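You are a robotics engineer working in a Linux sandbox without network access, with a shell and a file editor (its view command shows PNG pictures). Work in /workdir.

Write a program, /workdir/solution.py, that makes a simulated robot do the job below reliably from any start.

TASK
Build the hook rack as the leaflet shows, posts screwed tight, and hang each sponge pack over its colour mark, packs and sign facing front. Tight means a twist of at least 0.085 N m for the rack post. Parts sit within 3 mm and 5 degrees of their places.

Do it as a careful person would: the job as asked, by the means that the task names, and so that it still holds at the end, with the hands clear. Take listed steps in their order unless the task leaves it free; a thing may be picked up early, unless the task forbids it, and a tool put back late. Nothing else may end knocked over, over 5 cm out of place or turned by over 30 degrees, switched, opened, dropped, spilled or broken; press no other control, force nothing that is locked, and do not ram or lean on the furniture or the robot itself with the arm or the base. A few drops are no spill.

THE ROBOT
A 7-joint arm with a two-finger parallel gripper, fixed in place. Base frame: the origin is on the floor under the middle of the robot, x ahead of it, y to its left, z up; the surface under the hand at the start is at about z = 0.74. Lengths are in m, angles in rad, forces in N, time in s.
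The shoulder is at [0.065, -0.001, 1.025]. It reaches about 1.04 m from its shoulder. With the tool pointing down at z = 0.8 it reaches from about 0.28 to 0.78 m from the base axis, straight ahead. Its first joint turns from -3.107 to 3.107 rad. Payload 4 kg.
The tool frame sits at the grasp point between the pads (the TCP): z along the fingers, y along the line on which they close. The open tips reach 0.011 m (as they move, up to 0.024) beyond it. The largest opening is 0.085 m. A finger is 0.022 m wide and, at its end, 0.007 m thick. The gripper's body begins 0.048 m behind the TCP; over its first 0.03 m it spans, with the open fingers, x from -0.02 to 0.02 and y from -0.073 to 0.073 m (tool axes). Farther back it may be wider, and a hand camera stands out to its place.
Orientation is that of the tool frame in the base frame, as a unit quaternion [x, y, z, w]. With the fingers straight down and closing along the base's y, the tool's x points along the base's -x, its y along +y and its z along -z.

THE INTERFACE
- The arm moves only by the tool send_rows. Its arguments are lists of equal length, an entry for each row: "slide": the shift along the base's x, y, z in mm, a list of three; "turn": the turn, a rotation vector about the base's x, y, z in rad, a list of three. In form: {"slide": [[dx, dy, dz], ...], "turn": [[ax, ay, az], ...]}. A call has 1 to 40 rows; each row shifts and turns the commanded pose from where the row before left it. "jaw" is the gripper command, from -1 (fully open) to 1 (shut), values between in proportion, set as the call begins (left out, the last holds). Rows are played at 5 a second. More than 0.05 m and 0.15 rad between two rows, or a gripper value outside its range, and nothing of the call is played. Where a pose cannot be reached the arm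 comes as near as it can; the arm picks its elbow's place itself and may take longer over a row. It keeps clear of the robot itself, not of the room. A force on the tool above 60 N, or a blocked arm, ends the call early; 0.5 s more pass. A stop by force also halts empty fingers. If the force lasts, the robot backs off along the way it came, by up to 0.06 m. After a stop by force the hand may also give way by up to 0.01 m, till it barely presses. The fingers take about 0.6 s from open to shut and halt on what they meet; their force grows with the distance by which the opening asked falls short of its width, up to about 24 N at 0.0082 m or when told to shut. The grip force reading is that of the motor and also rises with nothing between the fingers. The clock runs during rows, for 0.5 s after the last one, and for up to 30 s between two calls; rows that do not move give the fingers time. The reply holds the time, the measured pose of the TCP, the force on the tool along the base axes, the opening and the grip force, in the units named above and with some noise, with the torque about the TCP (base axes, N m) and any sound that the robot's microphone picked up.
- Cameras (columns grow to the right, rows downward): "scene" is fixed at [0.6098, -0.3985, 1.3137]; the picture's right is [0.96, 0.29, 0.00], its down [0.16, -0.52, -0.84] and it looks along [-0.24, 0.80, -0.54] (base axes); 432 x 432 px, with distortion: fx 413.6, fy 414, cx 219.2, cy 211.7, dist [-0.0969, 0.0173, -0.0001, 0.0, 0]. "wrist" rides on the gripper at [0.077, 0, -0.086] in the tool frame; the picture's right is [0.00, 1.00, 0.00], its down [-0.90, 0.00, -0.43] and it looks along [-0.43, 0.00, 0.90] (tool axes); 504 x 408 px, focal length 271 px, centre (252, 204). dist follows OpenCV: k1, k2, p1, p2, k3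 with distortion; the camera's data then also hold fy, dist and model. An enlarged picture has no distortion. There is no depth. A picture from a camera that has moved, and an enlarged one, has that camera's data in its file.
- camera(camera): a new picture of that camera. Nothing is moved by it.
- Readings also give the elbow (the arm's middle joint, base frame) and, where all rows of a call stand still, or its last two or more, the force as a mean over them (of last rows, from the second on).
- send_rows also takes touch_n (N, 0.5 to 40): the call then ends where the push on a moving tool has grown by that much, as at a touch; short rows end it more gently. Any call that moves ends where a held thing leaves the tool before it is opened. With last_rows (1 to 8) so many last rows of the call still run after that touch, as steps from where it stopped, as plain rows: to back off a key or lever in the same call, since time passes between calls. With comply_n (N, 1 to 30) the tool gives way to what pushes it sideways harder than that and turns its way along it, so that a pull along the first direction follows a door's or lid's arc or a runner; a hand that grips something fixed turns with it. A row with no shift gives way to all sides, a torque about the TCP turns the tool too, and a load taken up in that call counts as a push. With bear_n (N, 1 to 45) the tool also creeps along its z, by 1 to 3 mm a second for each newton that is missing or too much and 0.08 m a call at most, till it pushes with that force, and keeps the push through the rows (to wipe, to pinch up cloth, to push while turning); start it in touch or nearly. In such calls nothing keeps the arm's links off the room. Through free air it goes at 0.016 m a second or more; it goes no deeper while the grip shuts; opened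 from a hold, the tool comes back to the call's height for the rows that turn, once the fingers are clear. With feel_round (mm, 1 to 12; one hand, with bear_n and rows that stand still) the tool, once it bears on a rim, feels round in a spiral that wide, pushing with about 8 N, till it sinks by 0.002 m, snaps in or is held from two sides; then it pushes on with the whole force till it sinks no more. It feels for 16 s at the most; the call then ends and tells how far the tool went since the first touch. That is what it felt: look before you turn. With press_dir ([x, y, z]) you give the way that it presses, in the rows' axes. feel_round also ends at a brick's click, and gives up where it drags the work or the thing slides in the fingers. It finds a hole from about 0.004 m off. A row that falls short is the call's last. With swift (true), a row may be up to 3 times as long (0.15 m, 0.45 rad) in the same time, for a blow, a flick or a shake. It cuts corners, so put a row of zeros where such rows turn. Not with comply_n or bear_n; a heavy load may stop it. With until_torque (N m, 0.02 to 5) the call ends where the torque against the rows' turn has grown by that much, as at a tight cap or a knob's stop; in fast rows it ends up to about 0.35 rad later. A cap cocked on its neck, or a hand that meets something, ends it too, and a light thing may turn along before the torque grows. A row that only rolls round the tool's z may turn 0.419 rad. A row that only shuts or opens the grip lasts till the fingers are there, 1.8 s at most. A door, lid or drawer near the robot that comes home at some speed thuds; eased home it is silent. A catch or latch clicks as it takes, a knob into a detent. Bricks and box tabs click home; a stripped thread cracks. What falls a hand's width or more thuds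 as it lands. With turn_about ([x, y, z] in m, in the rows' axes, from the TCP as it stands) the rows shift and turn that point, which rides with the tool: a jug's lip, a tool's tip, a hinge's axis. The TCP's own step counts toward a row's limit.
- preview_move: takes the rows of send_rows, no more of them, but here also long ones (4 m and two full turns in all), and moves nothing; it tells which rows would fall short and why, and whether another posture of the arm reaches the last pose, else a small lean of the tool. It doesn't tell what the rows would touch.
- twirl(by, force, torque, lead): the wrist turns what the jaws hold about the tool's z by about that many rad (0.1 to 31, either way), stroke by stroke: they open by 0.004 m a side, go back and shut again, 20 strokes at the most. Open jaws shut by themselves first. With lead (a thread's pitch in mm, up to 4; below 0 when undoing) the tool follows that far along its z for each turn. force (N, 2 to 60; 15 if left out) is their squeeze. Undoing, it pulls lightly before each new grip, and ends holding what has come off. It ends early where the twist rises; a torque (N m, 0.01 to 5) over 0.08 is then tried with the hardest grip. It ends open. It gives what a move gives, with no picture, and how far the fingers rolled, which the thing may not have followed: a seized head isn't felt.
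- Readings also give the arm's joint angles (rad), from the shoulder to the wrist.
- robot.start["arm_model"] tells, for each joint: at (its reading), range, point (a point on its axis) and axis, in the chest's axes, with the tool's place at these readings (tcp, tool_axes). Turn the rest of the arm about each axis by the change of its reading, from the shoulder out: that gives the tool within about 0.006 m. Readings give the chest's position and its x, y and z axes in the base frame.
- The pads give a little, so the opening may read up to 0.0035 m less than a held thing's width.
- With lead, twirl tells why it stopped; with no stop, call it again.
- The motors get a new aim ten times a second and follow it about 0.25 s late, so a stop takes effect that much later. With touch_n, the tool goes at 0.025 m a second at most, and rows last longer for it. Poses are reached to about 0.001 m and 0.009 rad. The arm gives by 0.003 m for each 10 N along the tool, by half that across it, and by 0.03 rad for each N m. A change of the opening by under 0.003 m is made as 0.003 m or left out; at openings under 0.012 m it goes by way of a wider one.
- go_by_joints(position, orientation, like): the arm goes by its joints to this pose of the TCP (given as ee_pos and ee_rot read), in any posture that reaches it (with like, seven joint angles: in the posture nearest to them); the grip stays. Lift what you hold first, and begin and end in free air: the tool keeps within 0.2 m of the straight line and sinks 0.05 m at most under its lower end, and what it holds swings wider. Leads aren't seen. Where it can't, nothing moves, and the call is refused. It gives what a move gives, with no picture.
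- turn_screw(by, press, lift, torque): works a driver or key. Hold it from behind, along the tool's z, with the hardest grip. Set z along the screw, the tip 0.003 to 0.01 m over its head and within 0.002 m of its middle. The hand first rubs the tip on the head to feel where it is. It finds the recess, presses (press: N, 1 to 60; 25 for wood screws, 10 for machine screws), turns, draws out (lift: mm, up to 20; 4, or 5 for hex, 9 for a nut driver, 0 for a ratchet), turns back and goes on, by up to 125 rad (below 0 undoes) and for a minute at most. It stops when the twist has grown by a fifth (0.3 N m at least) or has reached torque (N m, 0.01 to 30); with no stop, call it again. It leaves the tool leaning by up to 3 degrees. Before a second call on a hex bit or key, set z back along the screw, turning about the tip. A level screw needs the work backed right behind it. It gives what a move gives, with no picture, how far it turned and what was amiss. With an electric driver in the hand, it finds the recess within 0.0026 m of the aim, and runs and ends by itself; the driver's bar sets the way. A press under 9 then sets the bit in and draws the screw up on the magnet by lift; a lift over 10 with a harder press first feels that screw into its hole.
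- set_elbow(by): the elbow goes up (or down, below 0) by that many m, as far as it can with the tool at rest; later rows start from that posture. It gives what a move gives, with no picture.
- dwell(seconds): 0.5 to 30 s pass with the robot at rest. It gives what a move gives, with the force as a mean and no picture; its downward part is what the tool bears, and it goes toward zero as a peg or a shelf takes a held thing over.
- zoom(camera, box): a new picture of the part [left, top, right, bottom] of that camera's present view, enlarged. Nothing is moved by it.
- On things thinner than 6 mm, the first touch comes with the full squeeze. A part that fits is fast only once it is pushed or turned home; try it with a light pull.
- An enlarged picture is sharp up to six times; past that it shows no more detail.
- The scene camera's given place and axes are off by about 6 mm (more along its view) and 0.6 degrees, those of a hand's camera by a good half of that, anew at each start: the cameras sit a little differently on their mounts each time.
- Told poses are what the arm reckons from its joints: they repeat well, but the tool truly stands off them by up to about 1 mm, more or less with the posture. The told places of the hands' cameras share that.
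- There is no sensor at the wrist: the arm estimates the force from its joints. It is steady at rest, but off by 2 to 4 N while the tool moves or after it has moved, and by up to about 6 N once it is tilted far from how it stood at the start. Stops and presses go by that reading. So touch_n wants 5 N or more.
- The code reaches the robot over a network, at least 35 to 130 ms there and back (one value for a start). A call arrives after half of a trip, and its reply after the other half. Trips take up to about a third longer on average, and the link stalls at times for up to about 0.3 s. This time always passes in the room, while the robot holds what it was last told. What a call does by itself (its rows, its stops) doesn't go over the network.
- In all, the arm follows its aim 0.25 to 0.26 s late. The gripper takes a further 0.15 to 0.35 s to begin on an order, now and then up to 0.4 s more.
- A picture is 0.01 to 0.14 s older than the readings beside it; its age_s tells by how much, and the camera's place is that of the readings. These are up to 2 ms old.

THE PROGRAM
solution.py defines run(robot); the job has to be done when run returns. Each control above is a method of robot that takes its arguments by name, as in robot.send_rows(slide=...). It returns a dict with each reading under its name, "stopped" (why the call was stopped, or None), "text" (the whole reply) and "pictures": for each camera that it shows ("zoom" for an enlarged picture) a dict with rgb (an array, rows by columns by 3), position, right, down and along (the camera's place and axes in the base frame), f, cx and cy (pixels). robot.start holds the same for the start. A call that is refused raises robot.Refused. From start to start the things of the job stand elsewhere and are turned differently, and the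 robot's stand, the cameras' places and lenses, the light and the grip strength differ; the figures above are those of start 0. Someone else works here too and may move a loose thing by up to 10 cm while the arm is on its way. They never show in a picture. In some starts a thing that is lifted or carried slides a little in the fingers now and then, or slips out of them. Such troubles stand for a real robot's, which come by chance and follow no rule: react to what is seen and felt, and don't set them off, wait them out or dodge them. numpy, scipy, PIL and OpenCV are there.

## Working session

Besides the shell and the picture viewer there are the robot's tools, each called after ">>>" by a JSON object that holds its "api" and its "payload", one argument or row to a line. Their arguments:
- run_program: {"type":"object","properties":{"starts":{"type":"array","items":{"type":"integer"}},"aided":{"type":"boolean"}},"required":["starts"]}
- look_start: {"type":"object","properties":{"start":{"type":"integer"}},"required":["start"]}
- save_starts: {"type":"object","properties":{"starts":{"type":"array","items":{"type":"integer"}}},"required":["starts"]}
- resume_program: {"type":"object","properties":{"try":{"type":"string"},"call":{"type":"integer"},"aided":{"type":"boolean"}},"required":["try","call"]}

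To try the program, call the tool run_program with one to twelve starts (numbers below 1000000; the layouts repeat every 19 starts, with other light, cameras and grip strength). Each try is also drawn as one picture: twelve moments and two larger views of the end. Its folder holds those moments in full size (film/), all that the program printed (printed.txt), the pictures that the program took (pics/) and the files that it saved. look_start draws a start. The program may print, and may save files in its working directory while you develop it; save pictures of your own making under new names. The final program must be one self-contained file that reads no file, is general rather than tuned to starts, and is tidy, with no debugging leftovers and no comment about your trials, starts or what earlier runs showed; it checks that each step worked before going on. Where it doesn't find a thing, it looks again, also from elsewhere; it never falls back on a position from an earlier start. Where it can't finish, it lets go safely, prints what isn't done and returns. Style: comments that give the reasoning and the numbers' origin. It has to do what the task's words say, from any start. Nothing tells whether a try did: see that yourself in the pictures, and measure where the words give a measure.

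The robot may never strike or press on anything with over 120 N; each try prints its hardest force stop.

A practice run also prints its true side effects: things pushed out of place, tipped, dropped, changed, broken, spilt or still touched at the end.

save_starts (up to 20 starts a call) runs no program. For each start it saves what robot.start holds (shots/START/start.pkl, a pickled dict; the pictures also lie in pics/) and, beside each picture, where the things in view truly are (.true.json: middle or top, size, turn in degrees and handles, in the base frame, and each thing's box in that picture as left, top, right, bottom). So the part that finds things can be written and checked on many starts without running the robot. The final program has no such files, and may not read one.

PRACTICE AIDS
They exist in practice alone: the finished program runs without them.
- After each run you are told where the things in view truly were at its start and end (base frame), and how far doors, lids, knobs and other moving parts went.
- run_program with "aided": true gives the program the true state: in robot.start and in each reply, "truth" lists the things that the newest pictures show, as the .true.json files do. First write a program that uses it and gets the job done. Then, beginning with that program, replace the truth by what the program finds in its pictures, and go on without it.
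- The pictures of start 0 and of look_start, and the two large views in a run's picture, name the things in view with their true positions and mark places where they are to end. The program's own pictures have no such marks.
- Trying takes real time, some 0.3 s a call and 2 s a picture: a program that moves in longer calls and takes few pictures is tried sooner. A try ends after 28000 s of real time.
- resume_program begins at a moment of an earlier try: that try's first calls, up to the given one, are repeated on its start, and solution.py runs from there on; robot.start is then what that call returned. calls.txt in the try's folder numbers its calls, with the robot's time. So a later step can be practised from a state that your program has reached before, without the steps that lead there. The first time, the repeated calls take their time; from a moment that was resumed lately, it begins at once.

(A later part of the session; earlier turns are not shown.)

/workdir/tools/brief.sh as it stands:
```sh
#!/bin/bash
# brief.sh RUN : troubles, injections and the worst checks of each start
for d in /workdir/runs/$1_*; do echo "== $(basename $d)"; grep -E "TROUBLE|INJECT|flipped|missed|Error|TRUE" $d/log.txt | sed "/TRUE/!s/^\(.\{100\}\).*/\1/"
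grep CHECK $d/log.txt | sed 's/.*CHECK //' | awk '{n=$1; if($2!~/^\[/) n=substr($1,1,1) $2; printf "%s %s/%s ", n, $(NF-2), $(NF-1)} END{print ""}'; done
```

```bash
cd /workdir && ls && ls runs | tail -12 && wc -l src/*.py && bash tools/brief.sh 020 2>&1 | cut -c1-260 | head -150
```

```text
cal0.npy
cal17.npy
pics
runs
shots
solution.py
src
start0
tools
view
019_start10
019_start2
019_start4
019_start7
019_start8
019_start9
020_start11
020_start12
020_start13
020_start15
020_start18
020_start8
    87 src/a_head.py
   135 src/b_shape.py
    78 src/c_models.py
   188 src/d_vision.py
   206 src/e_find.py
   181 src/f_arm.py
   340 src/g_scene.py
   678 src/h_job.py
    65 src/y_debug.py
    17 src/z_run.py
  1975 total
== 020_start11
[89] INJECT post [235.  70.  86.]
[89] TROUBLE the arm stopped: test drop
[119] TROUBLE there is no way to grip the post
[158] TROUBLE there is no way to grip the post
[165] TROUBLE there is no way to grip the post
[172] TROUBLE there is no way to grip the post
[174] TRUE bar[-30,-181,9]y2t0 hook[190,-184,31]y16t3 hook[232,-172,31]y16t3 hook[275,-159,31]y16t3 pack[-212,-51,45]y33t0 pack[-264,45,45]y21t0 pack[-236,-138,45]y22t0 sign[-30,-116,26]y172t0 post[188,63,10]y160t94 post[383,69,10]y-63t94

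== 020_start12
[74] INJECT post [ 29. 114. 141.]
[74] TROUBLE the arm stopped: test drop
[175] TROUBLE the arm stopped: stopped in row 6: the held thing left the tool; the commanded pose is
[223] TROUBLE the arm stopped: stopped in row 6: the force on the tool passed its limit at 60 N (the
[246] TROUBLE the post doesn't lie in the fingers as it should
[248] missed [1.59 1.74 4.79] [ 0.01 -0.   -0.  ] [0.344, 0.897, 0.209, 0.935, -0.175, 1.34, 0.093]
[248] TROUBLE the arm fell short of a pose
[334] INJECT hook [-41. -77. 165.]
[334] TROUBLE the arm stopped: test drop
[392] INJECT hook [  0.  35. 195.]
[392] TROUBLE the arm stopped: test drop
[497] TROUBLE no hook is to be found
[590] TROUBLE no hook is to be found
[684] TROUBLE no hook is to be found
[778] TROUBLE no hook is to be found
[780] TRUE bar[-1,35,141]y0t0 hook[-237,-103,-733]y50t170 hook[-70,5,137]y0t3 hook[0,6,137]y0t3 pack[-244,-63,45]y-11t0 pack[-187,137,45]y20t0 pack[-191,-215,45]y29t0 sign[15,-109,26]y3t0 post[125,35,91]y42t0 post[-125,34,91]y-116t0
lpost 0.7/0.67 rpost 1.1/0.64 bar 0.1/0.68 lhook 0.6/0.72 
== 020_start13
[114] TROUBLE there is no way to grip the post
[121] TROUBLE there is no way to grip the post
[128] TROUBLE there is no way to grip the post
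[135] TROUBLE there is no way to grip the post
[153] INJECT post [106. -85.  92.]
[153] TROUBLE the arm stopped: test drop
[155] TRUE bar[94,-206,9]y7t0 hook[211,-124,31]y4t3 hook[256,-122,31]y4t3 hook[302,-118,31]y4t3 pack[-223,-69,45]y139t0 pack[-229,97,45]y-15t0 pack[-163,-220,45]y19t0 sign[-79,-125,26]y-173t0 post[174,-81,10]y141t94 post[-126,36,91]y-127t0
lpost 1.1/0.66 
== 020_start15
[126] INJECT post [254. -31. 153.]
[126] TROUBLE the arm stopped: test drop
[308] INJECT pack [-143.  -39.  132.]
[308] TROUBLE the arm stopped: test drop
[358] INJECT pack [-26. -73. 159.]
[358] TROUBLE the arm stopped: test drop
[599] TROUBLE no pack is to be found
[832] TROUBLE no pack is to be found
[1063] TROUBLE no pack is to be found
[1066] TRUE bar[-1,36,141]y1t0 hook[0,6,137]y1t3 hook[-70,6,137]y1t3 hook[70,8,137]y1t3 pack[10,-82,45]y-180t0 pack[-242,75,45]y141t0 pack[-216,-152,45]y-14t0 sign[-39,-162,7]y-4t101 post[-125,34,91]y76t0 post[125,37,91]y-156t0
lpost 0.6/0.68 rpost 0.8/0.67 bar 0.1/0.75 lhook 1.2/0.75 mhook 0.8/0.74 rhook 0.6/0.7 
== 020_start18
[74] INJECT post [119.  16. 152.]
[74] TROUBLE the arm stopped: test drop
[174] TROUBLE the arm stopped: stopped in row 6: the held thing left the tool; the commanded pose is
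[203] INJECT post [ -82. -175.   59.]
[203] TROUBLE the arm stopped: test drop
[230] INJECT post [-127. -108.   61.]
[230] TROUBLE the arm stopped: test drop
[433] INJECT hook [ 197. -142.   78.]
[433] TROUBLE the arm stopped: test drop
[523] INJECT pack [ -0. -33. 131.]
[541] TROUBLE the middle pack isn't in its place
[571] INJECT pack [  0. -23. 127.]
[589] TROUBLE the middle pack isn't in its place
[651] TROUBLE no room to look from
[692] TROUBLE no room to look from
[732] TROUBLE no room to look from
[735] TRUE bar[0,35,142]y0t4 hook[69,7,135]y0t7 hook[-70,7,135]y0t7 hook[-1,6,135]y0t7 pack[-70,3,96]y0t0 pack[0,-15,94]y0t3 pack[-208,-232,45]y23t0 sign[33,-103,26]y-6t0 post[125,34,91]y-44t0 post[-125,36,91]y157t0
lpost 0.9/0.56 rpost 1.1/0.58 bar 0.7/0.61 lhook 0.9/0.7 mhook 0.9/0.72 rhook 0.8/0.73 lpack 0.7/0.64 mpack 17.3/0.15 mpack 8.4/0.15 mpack 2.4/0.17 mpack 2.8/0.15 
== 020_start8
[127] INJECT post [-113.   10.  153.]
[127] TROUBLE the arm stopped: test drop
[176] TROUBLE there is no way to grip the post
[238] TROUBLE there is no way to grip the post
[256] INJECT post [157. -14.  86.]
[256] TROUBLE the arm stopped: test drop
[348] INJECT hook [-69.  35. 196.]
[348] TROUBLE the arm stopped: test drop
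[387] INJECT hook [-70.  35. 193.]
[387] TROUBLE the hook has slipped out of the fingers
[416] INJECT hook [-68.  32. 195.]
[416] TROUBLE the arm stopped: test drop
[440] TROUBLE there is no way to grip the hook
[474] TROUBLE there is no way to grip the hook
[476] TRUE bar[0,36,141]y0t0 hook[-70,7,137]y0t3 hook[-78,2,18]y-171t90 hook[-70,9,19]y-34t90 pack[-198,-21,45]y-21t0 pack[-233,39,45]y-11t0 pack[-197,-158,45]y1t0 sign[-16,-173,7]y9t101 post[126,35,91]y-166t0 post[-125,36,91]y-115t0
lpost 1.1/0.58 rpost 1.5/0.59 bar 0.2/0.68 
```

```bash
cd /workdir && cat src/a_head.py src/b_shape.py src/c_models.py
```

```text
"""Build the hook rack: posts, notched bar, hooks, sponge packs, sign.

The wrist camera is first calibrated on the rack's base. The parts are then found by matching
models of their edges to its pictures. Each part is measured closely before it is gripped, once
more in the fingers before it is fitted, and again after it has been let go.

Lengths are in mm and angles in rad unless a name or a comment says otherwise. A pose is a
4 x 4 matrix in the robot's base frame.
"""
import itertools
from functools import cached_property, lru_cache

import cv2
import numpy as np
from scipy.optimize import linprog
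from scipy.spatial import ConvexHull, cKDTree
from scipy.spatial.transform import Rotation

X, Y, Z = np.eye(3)
DEG = np.pi / 180
TABLE = 740.0  # height of the work surface, as given with the robot


class Trouble(Exception):
    """A step didn't work out. The caller looks afresh and tries again."""


# ---------------------------------------------------------------- poses

def unit(v):
    return v / np.maximum(np.linalg.norm(v, axis=-1, keepdims=True), 1e-9)


def cross(a, b):
    """As np.cross, which is slow for single vectors."""
    return np.array([a[1] * b[2] - a[2] * b[1], a[2] * b[0] - a[0] * b[2], a[0] * b[1] - a[1] * b[0]])


def pose(place=(0, 0, 0), axes=np.eye(3)):
    T = np.eye(4)
    T[:3, :3], T[:3, 3] = axes, place
    return T


def shift(x=0.0, y=0.0, z=0.0):
    return pose((x, y, z))


def turn(vector, about=(0, 0, 0)):
    """The rotation by a rotation vector about a point."""
    R = cv2.Rodrigues(np.asarray(vector, float))[0]
    return pose(about - R @ about, R)


def rotvec(T):
    return Rotation.from_matrix(T[:3, :3]).as_rotvec()


def inv(T):
    return pose(-T[:3, :3].T @ T[:3, 3], T[:3, :3].T)


def apply(T, points):
    return np.asarray(points, float) @ T[:3, :3].T + T[:3, 3]


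def frame(z, y):
    """Axes (as columns) with the given z, and with y as near to the given one as can be."""
    x = unit(np.cross(y, z))
    return np.column_stack([x, np.cross(unit(z), x), unit(z)])


def heading(angle):
    return np.array([np.cos(angle), np.sin(angle), 0.0])


def bearing(v):
    return np.arctan2(v[1], v[0])


def wrap(angle):
    return (angle + np.pi) % (2 * np.pi) - np.pi


def angle_between(a, b):
    return np.arccos(np.clip(unit(a) @ unit(b), -1, 1))


# ---------------------------------------------------------------- shapes

def box(xs, ys, zs):
    """A solid between the given limits: its pose, its half sizes, and whether it is round."""
    limits = np.sort(np.array([xs, ys, zs], float))
    return pose(limits.mean(1)), np.diff(limits)[:, 0] / 2, False


def rod(a, b, radius):
    """A cylinder from a to b. With a pair for the radius it is a beam of those half sizes."""
    a, b = np.array(a, float), np.array(b, float)
    along = unit(b - a)
    axes = frame(along, np.cross(along, X) if abs(along[0]) < 0.9 else Y)
    half = [*np.broadcast_to(radius, 2), np.linalg.norm(b - a) / 2]
    return pose((a + b) / 2, axes), np.array(half), np.isscalar(radius)


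def line(*corners, step=2.5):
    """Samples of a chain of straight edges, as rows of place and direction."""
    rows = []
    for a, b in zip(np.array(corners, float), np.array(corners[1:], float)):
        n = max(1, round(np.linalg.norm(b - a) / step))
        rows += [[*(a + (b - a) * (i + 0.5) / n), *unit(b - a)] for i in range(n)]
    return np.array(rows)


def circle(middle, radius, axis=Z, step=1.5):
    u, v, _ = frame(axis, Y if abs(axis[1]) < 0.9 else X).T
    a = np.linspace(0, 2 * np.pi, max(8, round(2 * np.pi * radius / step)), endpoint=False)[:, None]
    return np.hstack([middle + radius * (np.cos(a) * u + np.sin(a) * v),
                      np.cos(a) * v - np.sin(a) * u])


class Shape:
    """A union of boxes and cylinders, with further edges (holes, print) drawn on it."""

    def __init__(self, solids, drawn=(), step=2.5):
        self.solids, self.drawn, self.step = list(solids), list(drawn), step
        self.axes = np.array([s[0][:3, :3] for s in solids])
        self.middle = np.array([s[0][:3, 3] for s in solids])
        self.half = np.array([s[1] for s in solids])[:, None]
        self.round = np.array([s[2] for s in solids])[:, None]

    def moved(self, T):
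        return Shape([(T @ P, half, is_round) for P, half, is_round in self.solids])

    def __add__(self, other):
        return Shape(self.solids + other.solids)

    def local(self, points):
        return (points - self.middle[:, None]) @ self.axes

    def distance(self, points):
        """How far each point lies outside the shape (below 0: inside)."""
        p = np.abs(self.local(points))
        radial = np.hypot(p[..., 0], p[..., 1])
        p[..., 0] = np.where(self.round, radial, p[..., 0])
        p[..., 1] *= ~self.round
        p -= self.half
        outside = np.maximum(p, 0)
        deepest = np.maximum(np.maximum(p[..., 0], p[..., 1]), p[..., 2])
        return (np.sqrt(np.einsum("...i,...i", outside, outside)) + np.minimum(deepest, 0)).min(0)

    def hides(self, points, eye, grow):
        """Which points the shape, grown by that much, hides from the eye."""
        p = self.local(points)
        d = self.local(eye[None]) - p + 1e-9
        half = np.maximum(self.half + grow, 0.05)
        a, b = (-half - p) / d, (half - p) / d
        enter, leave = np.minimum(a, b).max(-1), np.maximum(a, b).min(-1)
        dd, pd = (d[..., :2] ** 2).sum(-1), (p[..., :2] * d[..., :2]).sum(-1)
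        root = pd ** 2 - dd * ((p[..., :2] ** 2).sum(-1) - half[..., 0] ** 2)
        width = np.sqrt(np.maximum(root, 0))
        enter = np.where(self.round, np.maximum(enter, (-pd - width) / dd), enter)
        leave = np.where(self.round, np.minimum(leave, (-pd + width) / dd), leave)
        return (np.maximum(enter, 0) < np.minimum(leave, 1)).any(0)

    @cached_property
    def corners(self):
        signs = np.array(list(itertools.product((-1, 1), repeat=3)))
        ring = np.array([[*heading(a)[:2], z] for a in np.arange(12) * np.pi / 6 for z in (-1, 1)])
        return np.vstack([apply(P, half * (ring if is_round else signs))
                          for P, half, is_round in self.solids])

    @cached_property
    def cloud(self):
        """Points over the surface, close enough that no finger fits between them."""
        clouds = []
        for P, half, is_round in self.solids:
            ticks = [np.linspace(-h, h, 2 + int(h / max(self.step, 2))) for h in half]
            p = np.stack(np.meshgrid(*ticks), -1).reshape(-1, 3)
            p = p[(np.abs(p) >= half - 1e-6).any(1)]
            if is_round:
                p[:, :2] *= half[0] / np.maximum(np.hypot(p[:, :1], p[:, 1:2]), half[0])
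            clouds.append(apply(P, p))
        return np.vstack(clouds)

    @cached_property
    def creases(self):
        """The edges that don't depend on the viewpoint."""
        rows = []
        for P, half, is_round in self.solids:
            if is_round:
                rows += [circle(apply(P, side * half * Z), half[0], P[:3, 2]) for side in (-1, 1)]
                continue
            for k, a, b in itertools.product(range(3), (-1, 1), (-1, 1)):
                ends = np.roll([[-1, a, b], [1, a, b]], k, axis=1) * half
                rows.append(line(*apply(P, ends), step=self.step))
        edges = np.vstack(rows)
        # Of eight points round a true edge two or six are inside; round a flat seam four are.
        u = unit(np.cross(edges[:, 3:], [0.31, 0.57, 0.76]))
        v = np.cross(edges[:, 3:], u)
        inside = sum(self.distance(edges[:, :3] + 0.2 * (np.cos(a) * u + np.sin(a) * v)) < 0
                     for a in np.arange(8) * np.pi / 4)
        return np.vstack([edges[(inside != 4) & (inside != 8)], *self.drawn])

    @cached_property
    def spines(self):
        """Samples along the cylinders' axes, as rows of place, direction and radius."""
        rows = [np.zeros((0, 7))]
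        for P, half, is_round in self.solids:
            if is_round:
                axis = line(*apply(P, [-half * Z, half * Z]), step=min(self.step, 2.5))
                rows.append(np.column_stack([axis, np.full(len(axis), half[0])]))
        return np.vstack(rows)

    def edges(self, eye):
        """The edges that show from a point, with the cylinders' outlines."""
        place, along, radius = self.spines[:, :3], self.spines[:, 3:6], self.spines[:, 6:]
        aside = unit(np.cross(along, place - eye)) * radius
        edges = np.vstack([self.creases, np.hstack([place + aside, along]),
                           np.hstack([place - aside, along])])
        return edges[~self.hides(edges[:, :3], eye, -0.2)]


# ---------------------------------------------------------------- the parts and the hand
# Sizes were measured in rectified close-ups. Each part's frame has z up and y to the back, as
# the part sits in the finished rack, and its origin in the middle of the face that it rests on.

PLATE = 12.0                        # thickness of the base
STUDS = ((-125, 35), (125, 35))     # M8, 10 mm high
MARKS = (-70, 0, 70)                # x of the colour marks, and of the notches above them
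MARK_Y, MARK_RADIUS = -35, 12.9
SHOULDER, POST_HEIGHT = 120.0, 157.0
BAR_HEIGHT, NOTCH_FLOOR = 18.0, 15.0
ROD_Z, BEND_Y, HOOK_TIP = -13.9, -54.3, (0, -63.1, -8.1)
RAIL = 40.0                         # height of the rail on which the hooks wait in their holder
HOLE_Z = 74.0                       # the 10 mm hole in a pack's tab


def rings(height):
    solids = [rod((x, 0, 0), (x, 0, height), 8.7) for x, _ in STUDS]
    return solids, [circle((x, 0, z), 4.5, step=1) for x, _ in STUDS for z in (0, height)]


def bar_shape():
    solids, drawn = rings(BAR_HEIGHT)
    solids.append(box((-117, 117), (-3, 3), (0, NOTCH_FLOOR)))
    limits = [-117, *[x + side * 11.7 for x in MARKS for side in (-1, 1)], 117]
    solids += [box(xs, (-3, 3), (NOTCH_FLOOR, BAR_HEIGHT)) for xs in zip(limits[::2], limits[1::2])]
    drawn += [line((x + side * 8.6, -3, NOTCH_FLOOR), (x + side * 8.6, 3, NOTCH_FLOOR), step=1)
              for x in MARKS for side in (-1, 1)]
    return Shape(solids, drawn, step=3)


BASE = Shape([box((-145, 145), (-60, 60), (0, PLATE))]
             + [rod((x, y, PLATE), (x, y, PLATE + 9), 3.9) for x, y in STUDS],
             [circle((x, MARK_Y, PLATE + 0.2), MARK_RADIUS, step=2) for x in MARKS], step=6)
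POST = Shape([rod((0, 0, 0), (0, 0, 14), 15), rod((0, 0, 14), (0, 0, SHOULDER), 7),
              rod((0, 0, SHOULDER), (0, 0, 153), 4), rod((0, 0, 153), (0, 0, POST_HEIGHT), 2.5)])
BAR = bar_shape()
SIGN = Shape(rings(18)[0] + [box((-117.7, 117.7), (-2, 2), (4, 51.8))], rings(18)[1], step=4)
HOOK = Shape([box((-8, 8), (-6.3, 6.3), (0, 3)), box((-8, 8), (-6.3, -3.3), (-19, 0)),
              box((-8, 8), (3.3, 6.3), (-19, 0)), rod((0, -6.3, ROD_Z), (0, BEND_Y, ROD_Z), 1.75),
              rod((0, BEND_Y, ROD_Z), HOOK_TIP, 1.75)], step=1.5)
# A pack is 44 x 30 mm, but its rounded edges show 0.4 mm further in.
PACK = Shape([box((-21.6, 21.6), (-14.6, 14.6), (0, 59.7)), box((-17.7, 17.7), (-0.75, 0.75), (59.7, 90))],
             [circle((0, y, HOLE_Z), 5, Y, step=1.2) for y in (-0.75, 0.75)])
HOLDER = Shape([box((-65, 65), (-35, 20), (0, 12)), box((-65, 65), (-3, 3), (12, RAIL))], step=4)
LEAFLET = Shape([rod((0, 0, 0), (0, 192, 265), (210, 1))], step=6)
LEAFLET_FOOT = Shape([rod((0, 0, 0), (0, 58, 80), (210, 1))], step=6)  # what pictures of the table show of it


def fingertip(opening):
    """How far the tips reach beyond the TCP: 11 mm when open, more as the 57.5 mm links swing in."""
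    return np.sqrt(57.5 ** 2 - (opening / 2 - 5.7) ** 2) - 33.0


def pads(opening):
    tip = fingertip(opening)
    return [box((-11, 11), (side * opening / 2, side * (opening / 2 + 7)), (tip - 37.5, tip))
            for side in (-1, 1)]


@lru_cache(None)
def hand(opening):
    """The gripper, its cameras and the wrist in the tool frame, sized from scene pictures."""
    tip, y = fingertip(opening), opening / 2
    solids = pads(opening)
    for s in (-1, 1):
        solids += [box((-7, 7), (s * y, s * (y + 13)), (tip - 37.5, tip - 8)),
                   rod((0, s * (y + 8), tip - 40), (0, s * (y + 25), tip - 52), (14, 7)),
                   rod((0, s * (y + 7.5), tip - 45), (0, s * 13, -77), (20, 6.5)),
                   rod((0, s * (y + 25), tip - 52), (0, s * (54 + y / 4), -68 - y / 2), (14, 8))]
    return Shape(solids + [box((-20, 20), (-38, 38), (-80, -48)),
                           box((-20, 20), (-60, 60), (-98, -70)),
                           rod((0, 0, -90), (0, 0, -200), 39),
                           rod((0, 0, -200), (0, 0, -360), 46),
                           box((-56, -30), (-16, 16), (-120, -82)),
                           box((35, 98), (-18, 18), (-125, -82)),
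                           box((35, 75), (-46, 46), (-165, -138))])
```

```bash
cd /workdir && cat src/d_vision.py src/e_find.py
```

```text
# ---------------------------------------------------------------- measuring in pictures

class View:
    """A picture with its camera's pose, and the hand that stood in its way."""

    def __init__(self, picture, mount=np.eye(4), tool=None, opening=85):
        self.rgb = np.asarray(picture["rgb"], np.uint8)
        self.told = pose(1000 * np.array(picture["position"]),
                         frame(np.array(picture["along"]), np.array(picture["down"])))
        self.focal = picture["f"]
        self.centre = np.array([picture["cx"], picture["cy"]]) - 0.5
        self.tool, self.opening, self.blurs = tool, opening, {}
        self.remount(mount)

    def remount(self, mount):
        self.camera = self.told @ mount
        self.eye = self.camera[:3, 3]

    def narrowed(self, columns):
        """The same view with fewer pixels."""
        scale = columns / self.rgb.shape[1]
        cx, cy = (self.centre + 0.5) * scale
        picture = dict(rgb=cv2.resize(self.rgb, None, fx=scale, fy=scale, interpolation=cv2.INTER_AREA),
                       position=self.eye / 1000, down=self.camera[:3, 1], along=self.camera[:3, 2],
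                       f=self.focal * scale, cx=cx, cy=cy)
        return View(picture, tool=self.tool, opening=self.opening)

    def project(self, points):
        """Pixels, and depths along the view."""
        p = (points - self.eye) @ self.camera[:3, :3]
        depth = np.maximum(p[..., 2], 1.0)
        return self.centre + self.focal * p[..., :2] / depth[..., None], depth

    def contains(self, points, border=3):
        pixels, _ = self.project(points)
        return ((pixels > border) & (pixels < np.array(self.rgb.shape[1::-1]) - 1 - border)).all(-1)

    def rays(self, pixels=None):
        if pixels is None:
            pixels = np.dstack(np.meshgrid(*map(np.arange, self.rgb.shape[1::-1])))
        rays = np.concatenate([(pixels - self.centre) / self.focal, np.ones_like(pixels[..., :1])], -1)
        return unit(rays) @ self.camera[:3, :3].T

    def on_plane(self, pixels, height):
        rays = self.rays(pixels)
        return self.eye + rays * (height - self.eye[2]) / np.minimum(rays[..., 2:], -1e-3)

    def silhouette(self, shape, grow=0):
        """The pixels that a shape covers, with a rim of so many more."""
        mask = np.zeros(self.rgb.shape[:2], np.uint8)
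        for solid in shape.solids:
            pixels, depth = self.project(Shape([solid]).corners)
            if depth.min() > 1:
                cv2.fillConvexPoly(mask, cv2.convexHull(np.int32(np.clip(pixels.round(), -9999, 9999))), 1)
        return cv2.dilate(mask, np.ones((2 * grow + 1,) * 2)) > 0

    @cached_property
    def open(self):
        """The pixels that the hand leaves free."""
        return ~self.silhouette(Shape(hand(round(self.opening)).solids[:11]).moved(self.tool), 3)

    def colours(self, points, blur=0.0):
        """The colours at a two-dimensional array of points; blur is in pixels."""
        level = int(np.clip(np.round(np.log2(max(blur, 0.1) / 0.7)), -1, 3))
        if level not in self.blurs:
            self.blurs[level] = cv2.GaussianBlur(self.rgb, (0, 0), 0.7 * 2.0 ** level)
        pixels = self.project(points)[0].astype(np.float32)
        return np.float32(cv2.remap(self.blurs[level], pixels, None, cv2.INTER_LINEAR,
                                    borderMode=cv2.BORDER_REPLICATE))

    def shows(self, points, others=None):
        """Which points lie in the picture with neither the hand nor the other things before them."""
        seen = self.contains(points)
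        if self.tool is not None and seen.any():
            back = inv(self.tool)
            fingers = Shape(hand(round(self.opening)).solids[:12])
            seen[seen] = ~fingers.hides(apply(back, points[seen]), apply(back, self.eye), 1.0)
        if others is not None and seen.any():
            seen[seen] = ~others.hides(points[seen], self.eye, -0.3)
        return seen

    def edges(self, shape, T, others=None):
        """A shape's edges that show here, in the shape's own frame."""
        edges = shape.edges(apply(inv(T), self.eye))
        points = apply(T, edges[:, :3])
        side_on = np.linalg.norm(np.cross(edges[:, 3:] @ T[:3, :3].T, unit(points - self.eye)), axis=1)
        return edges[self.shows(points, others) & (side_on > 0.2)]

    def seek(self, edges, T, reach):
        """Look across each edge, within reach, for the picture's own edge.

        Gives the points, the directions searched, the offsets found, and their weights (0 to 1).
        """
        points, along = apply(T, edges[:, :3]), edges[:, 3:] @ T[:3, :3].T
        across = unit(np.cross(along, points - self.eye))
        pixel = np.median(self.project(points)[1]) / self.focal
        reach = max(reach, 1.5 * pixel)
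        offsets = np.linspace(-1.4, 1.4, 15) * reach
        step = offsets[1] - offsets[0]
        grid = points[:, None] + offsets[:, None] * across[:, None]
        # Three lines side by side average the grain away.
        profile = sum(self.colours(grid + side * max(step, pixel) * along[:, None], 0.6 * step / pixel)
                      for side in (-1.5, 0, 1.5)) / 3
        slope = np.linalg.norm(profile[:, 2:] - profile[:, :-2], axis=2) * max(1, 0.7 * pixel / step)
        left, mid, right = slope[:, :-2], slope[:, 1:-1], slope[:, 2:]
        peak = (mid >= left) & (mid > right)
        where = offsets[2:-2] + step * (right - left) / np.maximum(4 * mid - 2 * left - 2 * right, 1e-6) * peak
        # Faint edges of shiny parts must count nearly as much as their glaring highlights.
        merit = peak * mid ** 2 / (mid ** 2 + EDGE_CONTRAST ** 2) * np.exp(-(where / reach) ** 2)
        best = np.arange(len(points)), merit.argmax(1)
        return points, across, where[best], merit[best]


EDGE_CONTRAST = 10.0  # grey levels; grain stays under about a third of it


def stitch(a, b, c, d):
    """Four quarters (top row first) as one picture. Each has its own exposure, which the seams reveal."""
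    seams = [(a[:, -1], b[:, 0]), (c[:, -1], d[:, 0]), (a[-1], c[0]), (b[-1], d[0])]
    steps = [np.median(np.log((q.sum(1) + 1.0) / (p.sum(1) + 1.0))) for p, q in seams]
    gains = np.exp(np.linalg.pinv([[1, -1, 0, 0], [0, 0, 1, -1], [1, 0, -1, 0], [0, 1, 0, -1]]) @ steps)
    a, b, c, d = (gain * tile for gain, tile in zip(gains, (a, b, c, d)))
    return np.uint8(np.clip(np.vstack([np.hstack([a, b]), np.hstack([c, d])]).round(), 0, 255))


def twist_rows(points, across, about):
    """How offsets across edges change with a small shift and a small turn about a point."""
    return np.hstack([across, np.cross(points - about, across)])


def nudge(twist, about):
    return pose(twist[:3]) @ turn(twist[3:], about)


def fit(shape, T, views, slack, reaches=(4, 2, 1, 0.5), others=None, axes=np.eye(3), about=None):
    """Refine a pose on the edges in the views.

    slack tells how far the pose may be off: three shifts in mm and three turns in degrees, along
    the given axes, about the given point. Gives the pose and the share of edges that matched.
    """
    about = apply(T, shape.corners.mean(0)) if about is None else about
    scale = np.kron(np.eye(2), axes) * np.array(slack) * [1, 1, 1, DEG, DEG, DEG]
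    start, state = T, np.zeros(6)
    for reach in reaches:
        seen = [(view, view.edges(shape, T, others)) for view in views]
        seen = [(view, edges) for view, edges in seen if len(edges) > 5]
        if not seen:
            return T, 0.0
        for _ in range(3):
            points, across, offset, weight = map(np.concatenate, zip(*[v.seek(e, T, reach) for v, e in seen]))
            rows = twist_rows(points, across, about + (scale @ state)[:3]) @ scale
            # Neighbouring samples err alike, so each counts as if it were off by the whole reach.
            weighted = rows.T * weight / max(reach, 0.7) ** 2
            state += np.linalg.solve(weighted @ rows + np.eye(6), weighted @ offset - state)
            T = nudge(scale @ state, about) @ start
    return T, match(shape, T, views, others)


def best_fit(shape, guesses, *arguments, jolts=0):
    """The best fit from several guesses. The first is the likeliest, so the others must beat it clearly.

    Highlights and shadows run beside the true edges and may catch a fit; jolts of 3 mm shake it free.
    """
    fits = [fit(shape, T, *arguments) for T in guesses]
    T, score = fits[np.argmax([score + 0.03 * (i == 0) for i, (_, score) in enumerate(fits)])]
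    size = np.repeat([3, 6 / np.ptp(shape.corners, axis=0).max()], 3)
    for jolt in np.random.default_rng(0).normal(size=(jolts, 6)) * size:
        other, better = fit(shape, nudge(jolt, apply(T, shape.corners.mean(0))) @ T, *arguments)
        if better > score + 0.015:
            T, score = other, better
    return T, score


def match(shape, T, views, others=None):
    """The share of a shape's edges that the views confirm, in place and in direction."""
    total, count = 0.0, 15
    for view in views:
        edges = view.edges(shape, T, others)
        if len(edges) > 5:
            points, across, offset, weight = view.seek(edges, T, 0.7)
            pixel = np.median(view.project(points)[1]) / view.focal
            ways = np.stack([across, np.cross(across, unit(points - view.eye))], 1) * max(pixel, 0.3)
            points = (points + offset[:, None] * across)[:, None]
            slope = ((view.colours(points + ways, 0.7) - view.colours(points - ways, 0.7)) ** 2).sum(2)
            total += weight @ ((slope[:, 0] - slope[:, 1]) / (slope.sum(1) + 1))
            count += len(edges)
    return total / count

def find_base(view):
    """The base's pose, from its three marks: round spots on a pale ground, in a row."""
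    pale = cv2.GaussianBlur(view.rgb.min(2), (0, 0), 0.7)
    spots = []
    for level in np.percentile(pale, 99) * np.linspace(0.9, 0.5, 5):
        for outline in cv2.findContours(np.uint8(pale < level), cv2.RETR_LIST, cv2.CHAIN_APPROX_NONE)[0]:
            rim = view.on_plane(outline[:, 0].astype(float), TABLE + PLATE)
            middle = rim.mean(0)
            radii = np.linalg.norm(rim - middle, axis=1)
            if (abs(radii.mean() - MARK_RADIUS) < 2.5 and radii.std() < 1.2
                    and all(np.linalg.norm(middle - spot) > 10 for spot in spots)):
                spots.append(middle)
    found = [(None, 0.35)]
    for a, b, c in itertools.permutations(spots, 3):
        if abs(np.linalg.norm(c - a) - np.ptp(MARKS)) < 8 and np.linalg.norm(a + c - 2 * b) < 6:
            guess = pose(b - PLATE * Z) @ turn(Z * bearing(c - a)) @ shift(y=-MARK_Y)
            found.append(fit(BASE, guess, [view], (5, 5, 8, 0.5, 0.5, 2), (5, 3, 1.5)))
    return max(found, key=lambda f: f[1])[0]


def calibrate(views, fingers, base):
    """Find how the camera truly sits, and the base's pose.

    The views show the base from all round. Only its marks are used: a glaring plate looks larger
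    than it is, but a spot keeps its middle. The view of the fingers ties the result to the pads.
    Gives the mount, the base's pose, and the share of edges that matched.
    """
    tip = fingertip(fingers.opening)
    outline = np.vstack([line((11, y, tip - 3), (-11, y, tip - 3), step=1) + [0, 0, 3, 0, 0, 0]
                         for y in np.array([-0.5, 0.5]) * fingers.opening]
                        + [line((-11, y, tip - 4), (-11, y, tip - 30), step=1)
                           for y in np.array([-0.5, 0.5]) * fingers.opening])
    # The mount is off by some 4 mm and 0.4 degrees; the base lies level on the table.
    scale = np.array([4, 4, 4, *[0.4 * DEG] * 3, 10, 10, 1, 0.1 * DEG, 0.1 * DEG, 3 * DEG])
    start, state = pose((*base[:2, 3], TABLE)) @ turn(Z * bearing(base[:3, 0])), np.zeros(12)
    for reach in np.repeat((9, 6, 4, 2, 1, 0.5, 0.5), 3):
        twist = scale * state
        mount, base = nudge(twist[:6], np.zeros(3)), nudge(twist[6:], start[:3, 3]) @ start
        rows, offsets, weights = [], [], []
        for view in [*views, fingers]:
            view.remount(mount)
            on_base = view is not fingers
            points, across, offset, weight = (view.seek(np.vstack(BASE.drawn), base, reach) if on_base
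                                              else view.seek(outline, view.tool, max(reach, 1)))
            by_mount = -twist_rows(points, across, view.eye) @ np.kron(np.eye(2), view.camera[:3, :3])
            rows.append(np.hstack([by_mount, on_base * twist_rows(points, across, base[:3, 3])]) * scale)
            offsets.append(offset)
            # The pads' edges can only be told apart once the marks have come close.
            weights.append(weight * (view.shows(points) if on_base else 2 * (reach <= 2)))
        rows, offsets, weights = map(np.concatenate, (rows, offsets, weights))
        weighted = rows.T * weights / max(reach, 1) ** 2
        state += np.linalg.solve(weighted @ rows + np.eye(12), weighted @ offsets - state)
    return mount, base, match(BASE, base, views)


class Field:
    """What several views show above a patch of the table, as grids of level slices."""

    def __init__(self, views, middle, half, table_colour, step=2.5):
        """middle is a pose on the table and half the patch's extent along its x and y."""
        self.middle, self.step = middle, step
        self.views = [view.narrowed(504) for view in views]  # a plain picture is finer than the grid
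        ticks = [np.arange(-h, h, step) for h in half]
        self.grid = apply(middle, np.stack([*np.meshgrid(*ticks, indexing="ij"),
                                            np.zeros([len(t) for t in ticks])], -1)).astype(np.float32)
        self.bare = [self.bare_table(view, table_colour) for view in self.views]
        self.features = [self.describe(*each) for each in zip(views, self.views, self.bare)]

    @staticmethod
    def bare_table(view, colour):
        """Shade and glare change the table's brightness, but hardly its hue."""
        ratio = (cv2.GaussianBlur(view.rgb, (0, 0), 0.7) + 1.0) / colour
        light = ratio.mean(2)
        alike = (np.abs(np.log(ratio / light[..., None])) < 0.13).all(2)
        # The camera sets its exposure anew for each picture.
        usual = light[alike & view.open & (light > 0.6) & (light < 1.6)]
        light /= np.median(usual) if len(usual) else 1
        return alike & (light > 0.72) & (light < 1.45)

    def describe(self, fine, view, bare):
        """For each pixel: its edge (six numbers), whether it is bare table, whether it is of use.

        The edge is held as tt' - nn', where t runs along it and n across. With a direction d,
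        d'(tt' - nn')d is then 1 for an edge along d, -1 for one across it, 0 on average for clutter.
        """
        rgb = cv2.GaussianBlur(np.float32(fine.rgb), (0, 0), 0.6)
        gx, gy = (cv2.Sobel(rgb, cv2.CV_32F, *order, scale=0.25) for order in ((1, 0), (0, 1)))
        cos, sin = (gx * gx - gy * gy).sum(2), (2 * gx * gy).sum(2)
        limit = np.hypot(cos, sin) + (1.5 * EDGE_CONTRAST) ** 2
        cos, sin = (cv2.resize(part / limit, bare.shape[::-1], interpolation=cv2.INTER_AREA) for part in (cos, sin))
        weight, angle = np.hypot(cos, sin), np.arctan2(sin, cos)[..., None] / 2
        rays = view.rays()
        n = unit(np.cross(rays, np.cos(angle) * view.camera[:3, 1] - np.sin(angle) * view.camera[:3, 0]))
        features = np.dstack([weight[..., None] * (pairs(np.cross(rays, n)) - pairs(n)), bare, np.ones_like(bare)])
        pixel = (view.eye[2] - TABLE) / view.focal
        return cv2.GaussianBlur(np.float32(features * view.open[..., None]), (0, 0), 0.6 * self.step / pixel)

    def explain(self, shape, T, flat=False):
        """Take a known thing out of the search. Of a flat one, which may carry others, only the edges."""
        for view, features, bare in zip(self.views, self.features, self.bare):
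            covered = view.silhouette(shape.moved(T), 2)
            bare |= covered
            features[covered, 6] = 0.5 * features[covered, 7]
            if flat:
                covered = np.zeros(covered.shape, np.uint8)
                for pixel in view.project(apply(T, Shape(shape.solids, shape.drawn, 2).creases[:, :3]))[0]:
                    cv2.circle(covered, np.int32(np.clip(pixel.round(), -9, 999)), 3, 1, -1)
            features[covered > 0, :6] = 0

    def ignore_wider(self, width):
        """Take all that is wider than this out of the search, so that a small part stands out."""
        for view, features, bare in zip(self.views, self.features, self.bare):
            pixels = int(width * view.focal / (view.eye[2] - TABLE)) | 1
            disc = cv2.getStructuringElement(cv2.MORPH_ELLIPSE, (pixels, pixels))
            wide = cv2.morphologyEx(np.uint8(~bare), cv2.MORPH_OPEN, disc)
            wide = cv2.dilate(wide, np.ones((pixels // 3 | 1,) * 2)) > 0
            features[wide, :6], features[wide, 6] = 0, 0.5 * features[wide, 7]

    def gather(self, images, height):
        """The sum of one image of each view, as they lie on the level at that height."""
        grid = self.grid + np.float32(height * Z)
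        return sum(cv2.remap(image, view.project(grid)[0].astype(np.float32), None, cv2.INTER_LINEAR)
                   for view, image in zip(self.views, images))

    def responses(self):
        """A function that tells, in percent, how well the views bear out a wanted feature all over a level."""

        @lru_cache(32)
        def level(height):
            total = self.gather(self.features, height)
            return np.int8(100 * total[..., :7] / (total[..., 7:] + 0.7))

        @lru_cache(500)
        def response(height, *quarters):
            return np.int8((np.float32(level(height)) @ np.float32(np.array(quarters) / 4)).clip(-127, 127))

        return lambda height, wanted: response(3 * round(height / 3), *np.round(4 * wanted))

    def search(self, shape, rest, count, period=2 * np.pi):
        """The likeliest poses of a shape that lies in a rest pose, anywhere, turned by up to period.

        Its edges should show, its body should hide the table, and the table should show round it.
        """
        rest = shift(*-apply(rest, shape.corners).mean(0)[:2]) @ rest
        pick = np.random.default_rng(0).choice
        eyes = apply(inv(rest), [130 * heading(a) + 400 * Z for a in np.arange(4) * np.pi / 2 + 0.6])
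        edges = pick(np.vstack([shape.edges(eye) for eye in eyes]), 120)
        body = apply(rest, pick(shape.cloud, 300))
        around = (body + 22 * unit(np.random.default_rng(0).normal(size=body.shape) * [1, 1, 0])) * [1, 1, 0]
        around = around[np.linalg.norm((around[:, None] - body)[..., :2], axis=2).min(1) > 12]
        points = np.vstack([apply(rest, edges[:, :3]), body[:20], pick(around, 20)])
        radius = np.linalg.norm(points[:, :2], axis=1).max()
        rim = int(radius / self.step) + 2
        rows, columns = self.grid.shape[:2]
        best, best_yaw = np.full((rows, columns), -np.inf, np.float32), np.zeros((rows, columns))
        response = self.responses()
        for yaw in np.linspace(0, period, 1 + int(period * radius / (1.7 * self.step)), endpoint=False):
            R = turn(Z * yaw)[:3, :3]
            wanted = np.zeros((len(points), 7))
            wanted[:120, :6] = pairs(edges[:, 3:] @ (self.middle[:3, :3] @ R @ rest[:3, :3]).T) * [1, 1, 1, 2, 2, 2]
            wanted[120:, 6] = np.repeat([-1, 1], 20)
            total = np.zeros((rows + 2 * rim, columns + 2 * rim), np.int16)
            for (i, j, _), p, w in zip(rim - np.round(points @ R.T / self.step).astype(int), points, wanted):
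                total[i:i + rows, j:j + columns] += response(p[2], w)
            total = total[rim:-rim, rim:-rim]
            best_yaw[total > best] = yaw
            best = np.maximum(best, total)
        peaks = np.argwhere((best == cv2.dilate(best, np.ones((5, 5)))) & self.past_edge)
        peaks = sorted(map(tuple, peaks), key=lambda cell: -best[cell])[:count]
        return [pose(self.grid[cell], self.middle[:3, :3]) @ turn(Z * best_yaw[cell]) @ rest for cell in peaks]

    def seen_through(self, height):
        """Of the views that show each cell of a level, the share that see bare table through it."""
        masks = [np.float32(np.dstack([bare & view.open, view.open])) for view, bare in zip(self.views, self.bare)]
        through, seen = np.moveaxis(self.gather(masks, height), 2, 0)
        return through / np.maximum(seen, 1e-3)

    @cached_property
    def past_edge(self):
        """The cells behind the table's near edge. Before it lies the floor."""
        top = cv2.morphologyEx(np.uint8(self.seen_through(0) > 0.6), cv2.MORPH_OPEN, np.ones((5, 5)))
        if top.any():
            cv2.fillConvexPoly(top, cv2.convexHull(cv2.findNonZero(top)), 1)
        return (np.maximum.accumulate(cv2.erode(top, np.ones((5, 1)))) > 0) | ~top.any(0)

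    def clutter(self):
        """Points on whatever else stands on the table: where hardly a view sees through to its top."""
        points, solid = [], np.uint8(self.past_edge)
        for height in np.arange(0, CLUTTER_HEIGHT, 8):
            solid = cv2.morphologyEx(solid & (self.seen_through(height) <= 0.2), cv2.MORPH_OPEN, np.ones((5, 5)))
            points.append(self.grid[::3, ::3][solid[::3, ::3] > 0] + (height + 8) * Z)
        return np.vstack(points)


CLUTTER_HEIGHT = 95  # the boxes and bottles round the work are all lower


def pairs(v):
    return v[..., [0, 1, 2, 0, 0, 1]] * v[..., [0, 1, 2, 1, 2, 2]]


def table_colour(views, base):
    """The colour that most of the ground round the base has."""
    ring = apply(base, [[(175, 90, 0) * heading(a) for a in np.linspace(0, 2 * np.pi, 90)]])
    return np.median(np.vstack([view.colours(ring, 1)[0][view.shows(ring[0])] for view in views]), axis=0)
```

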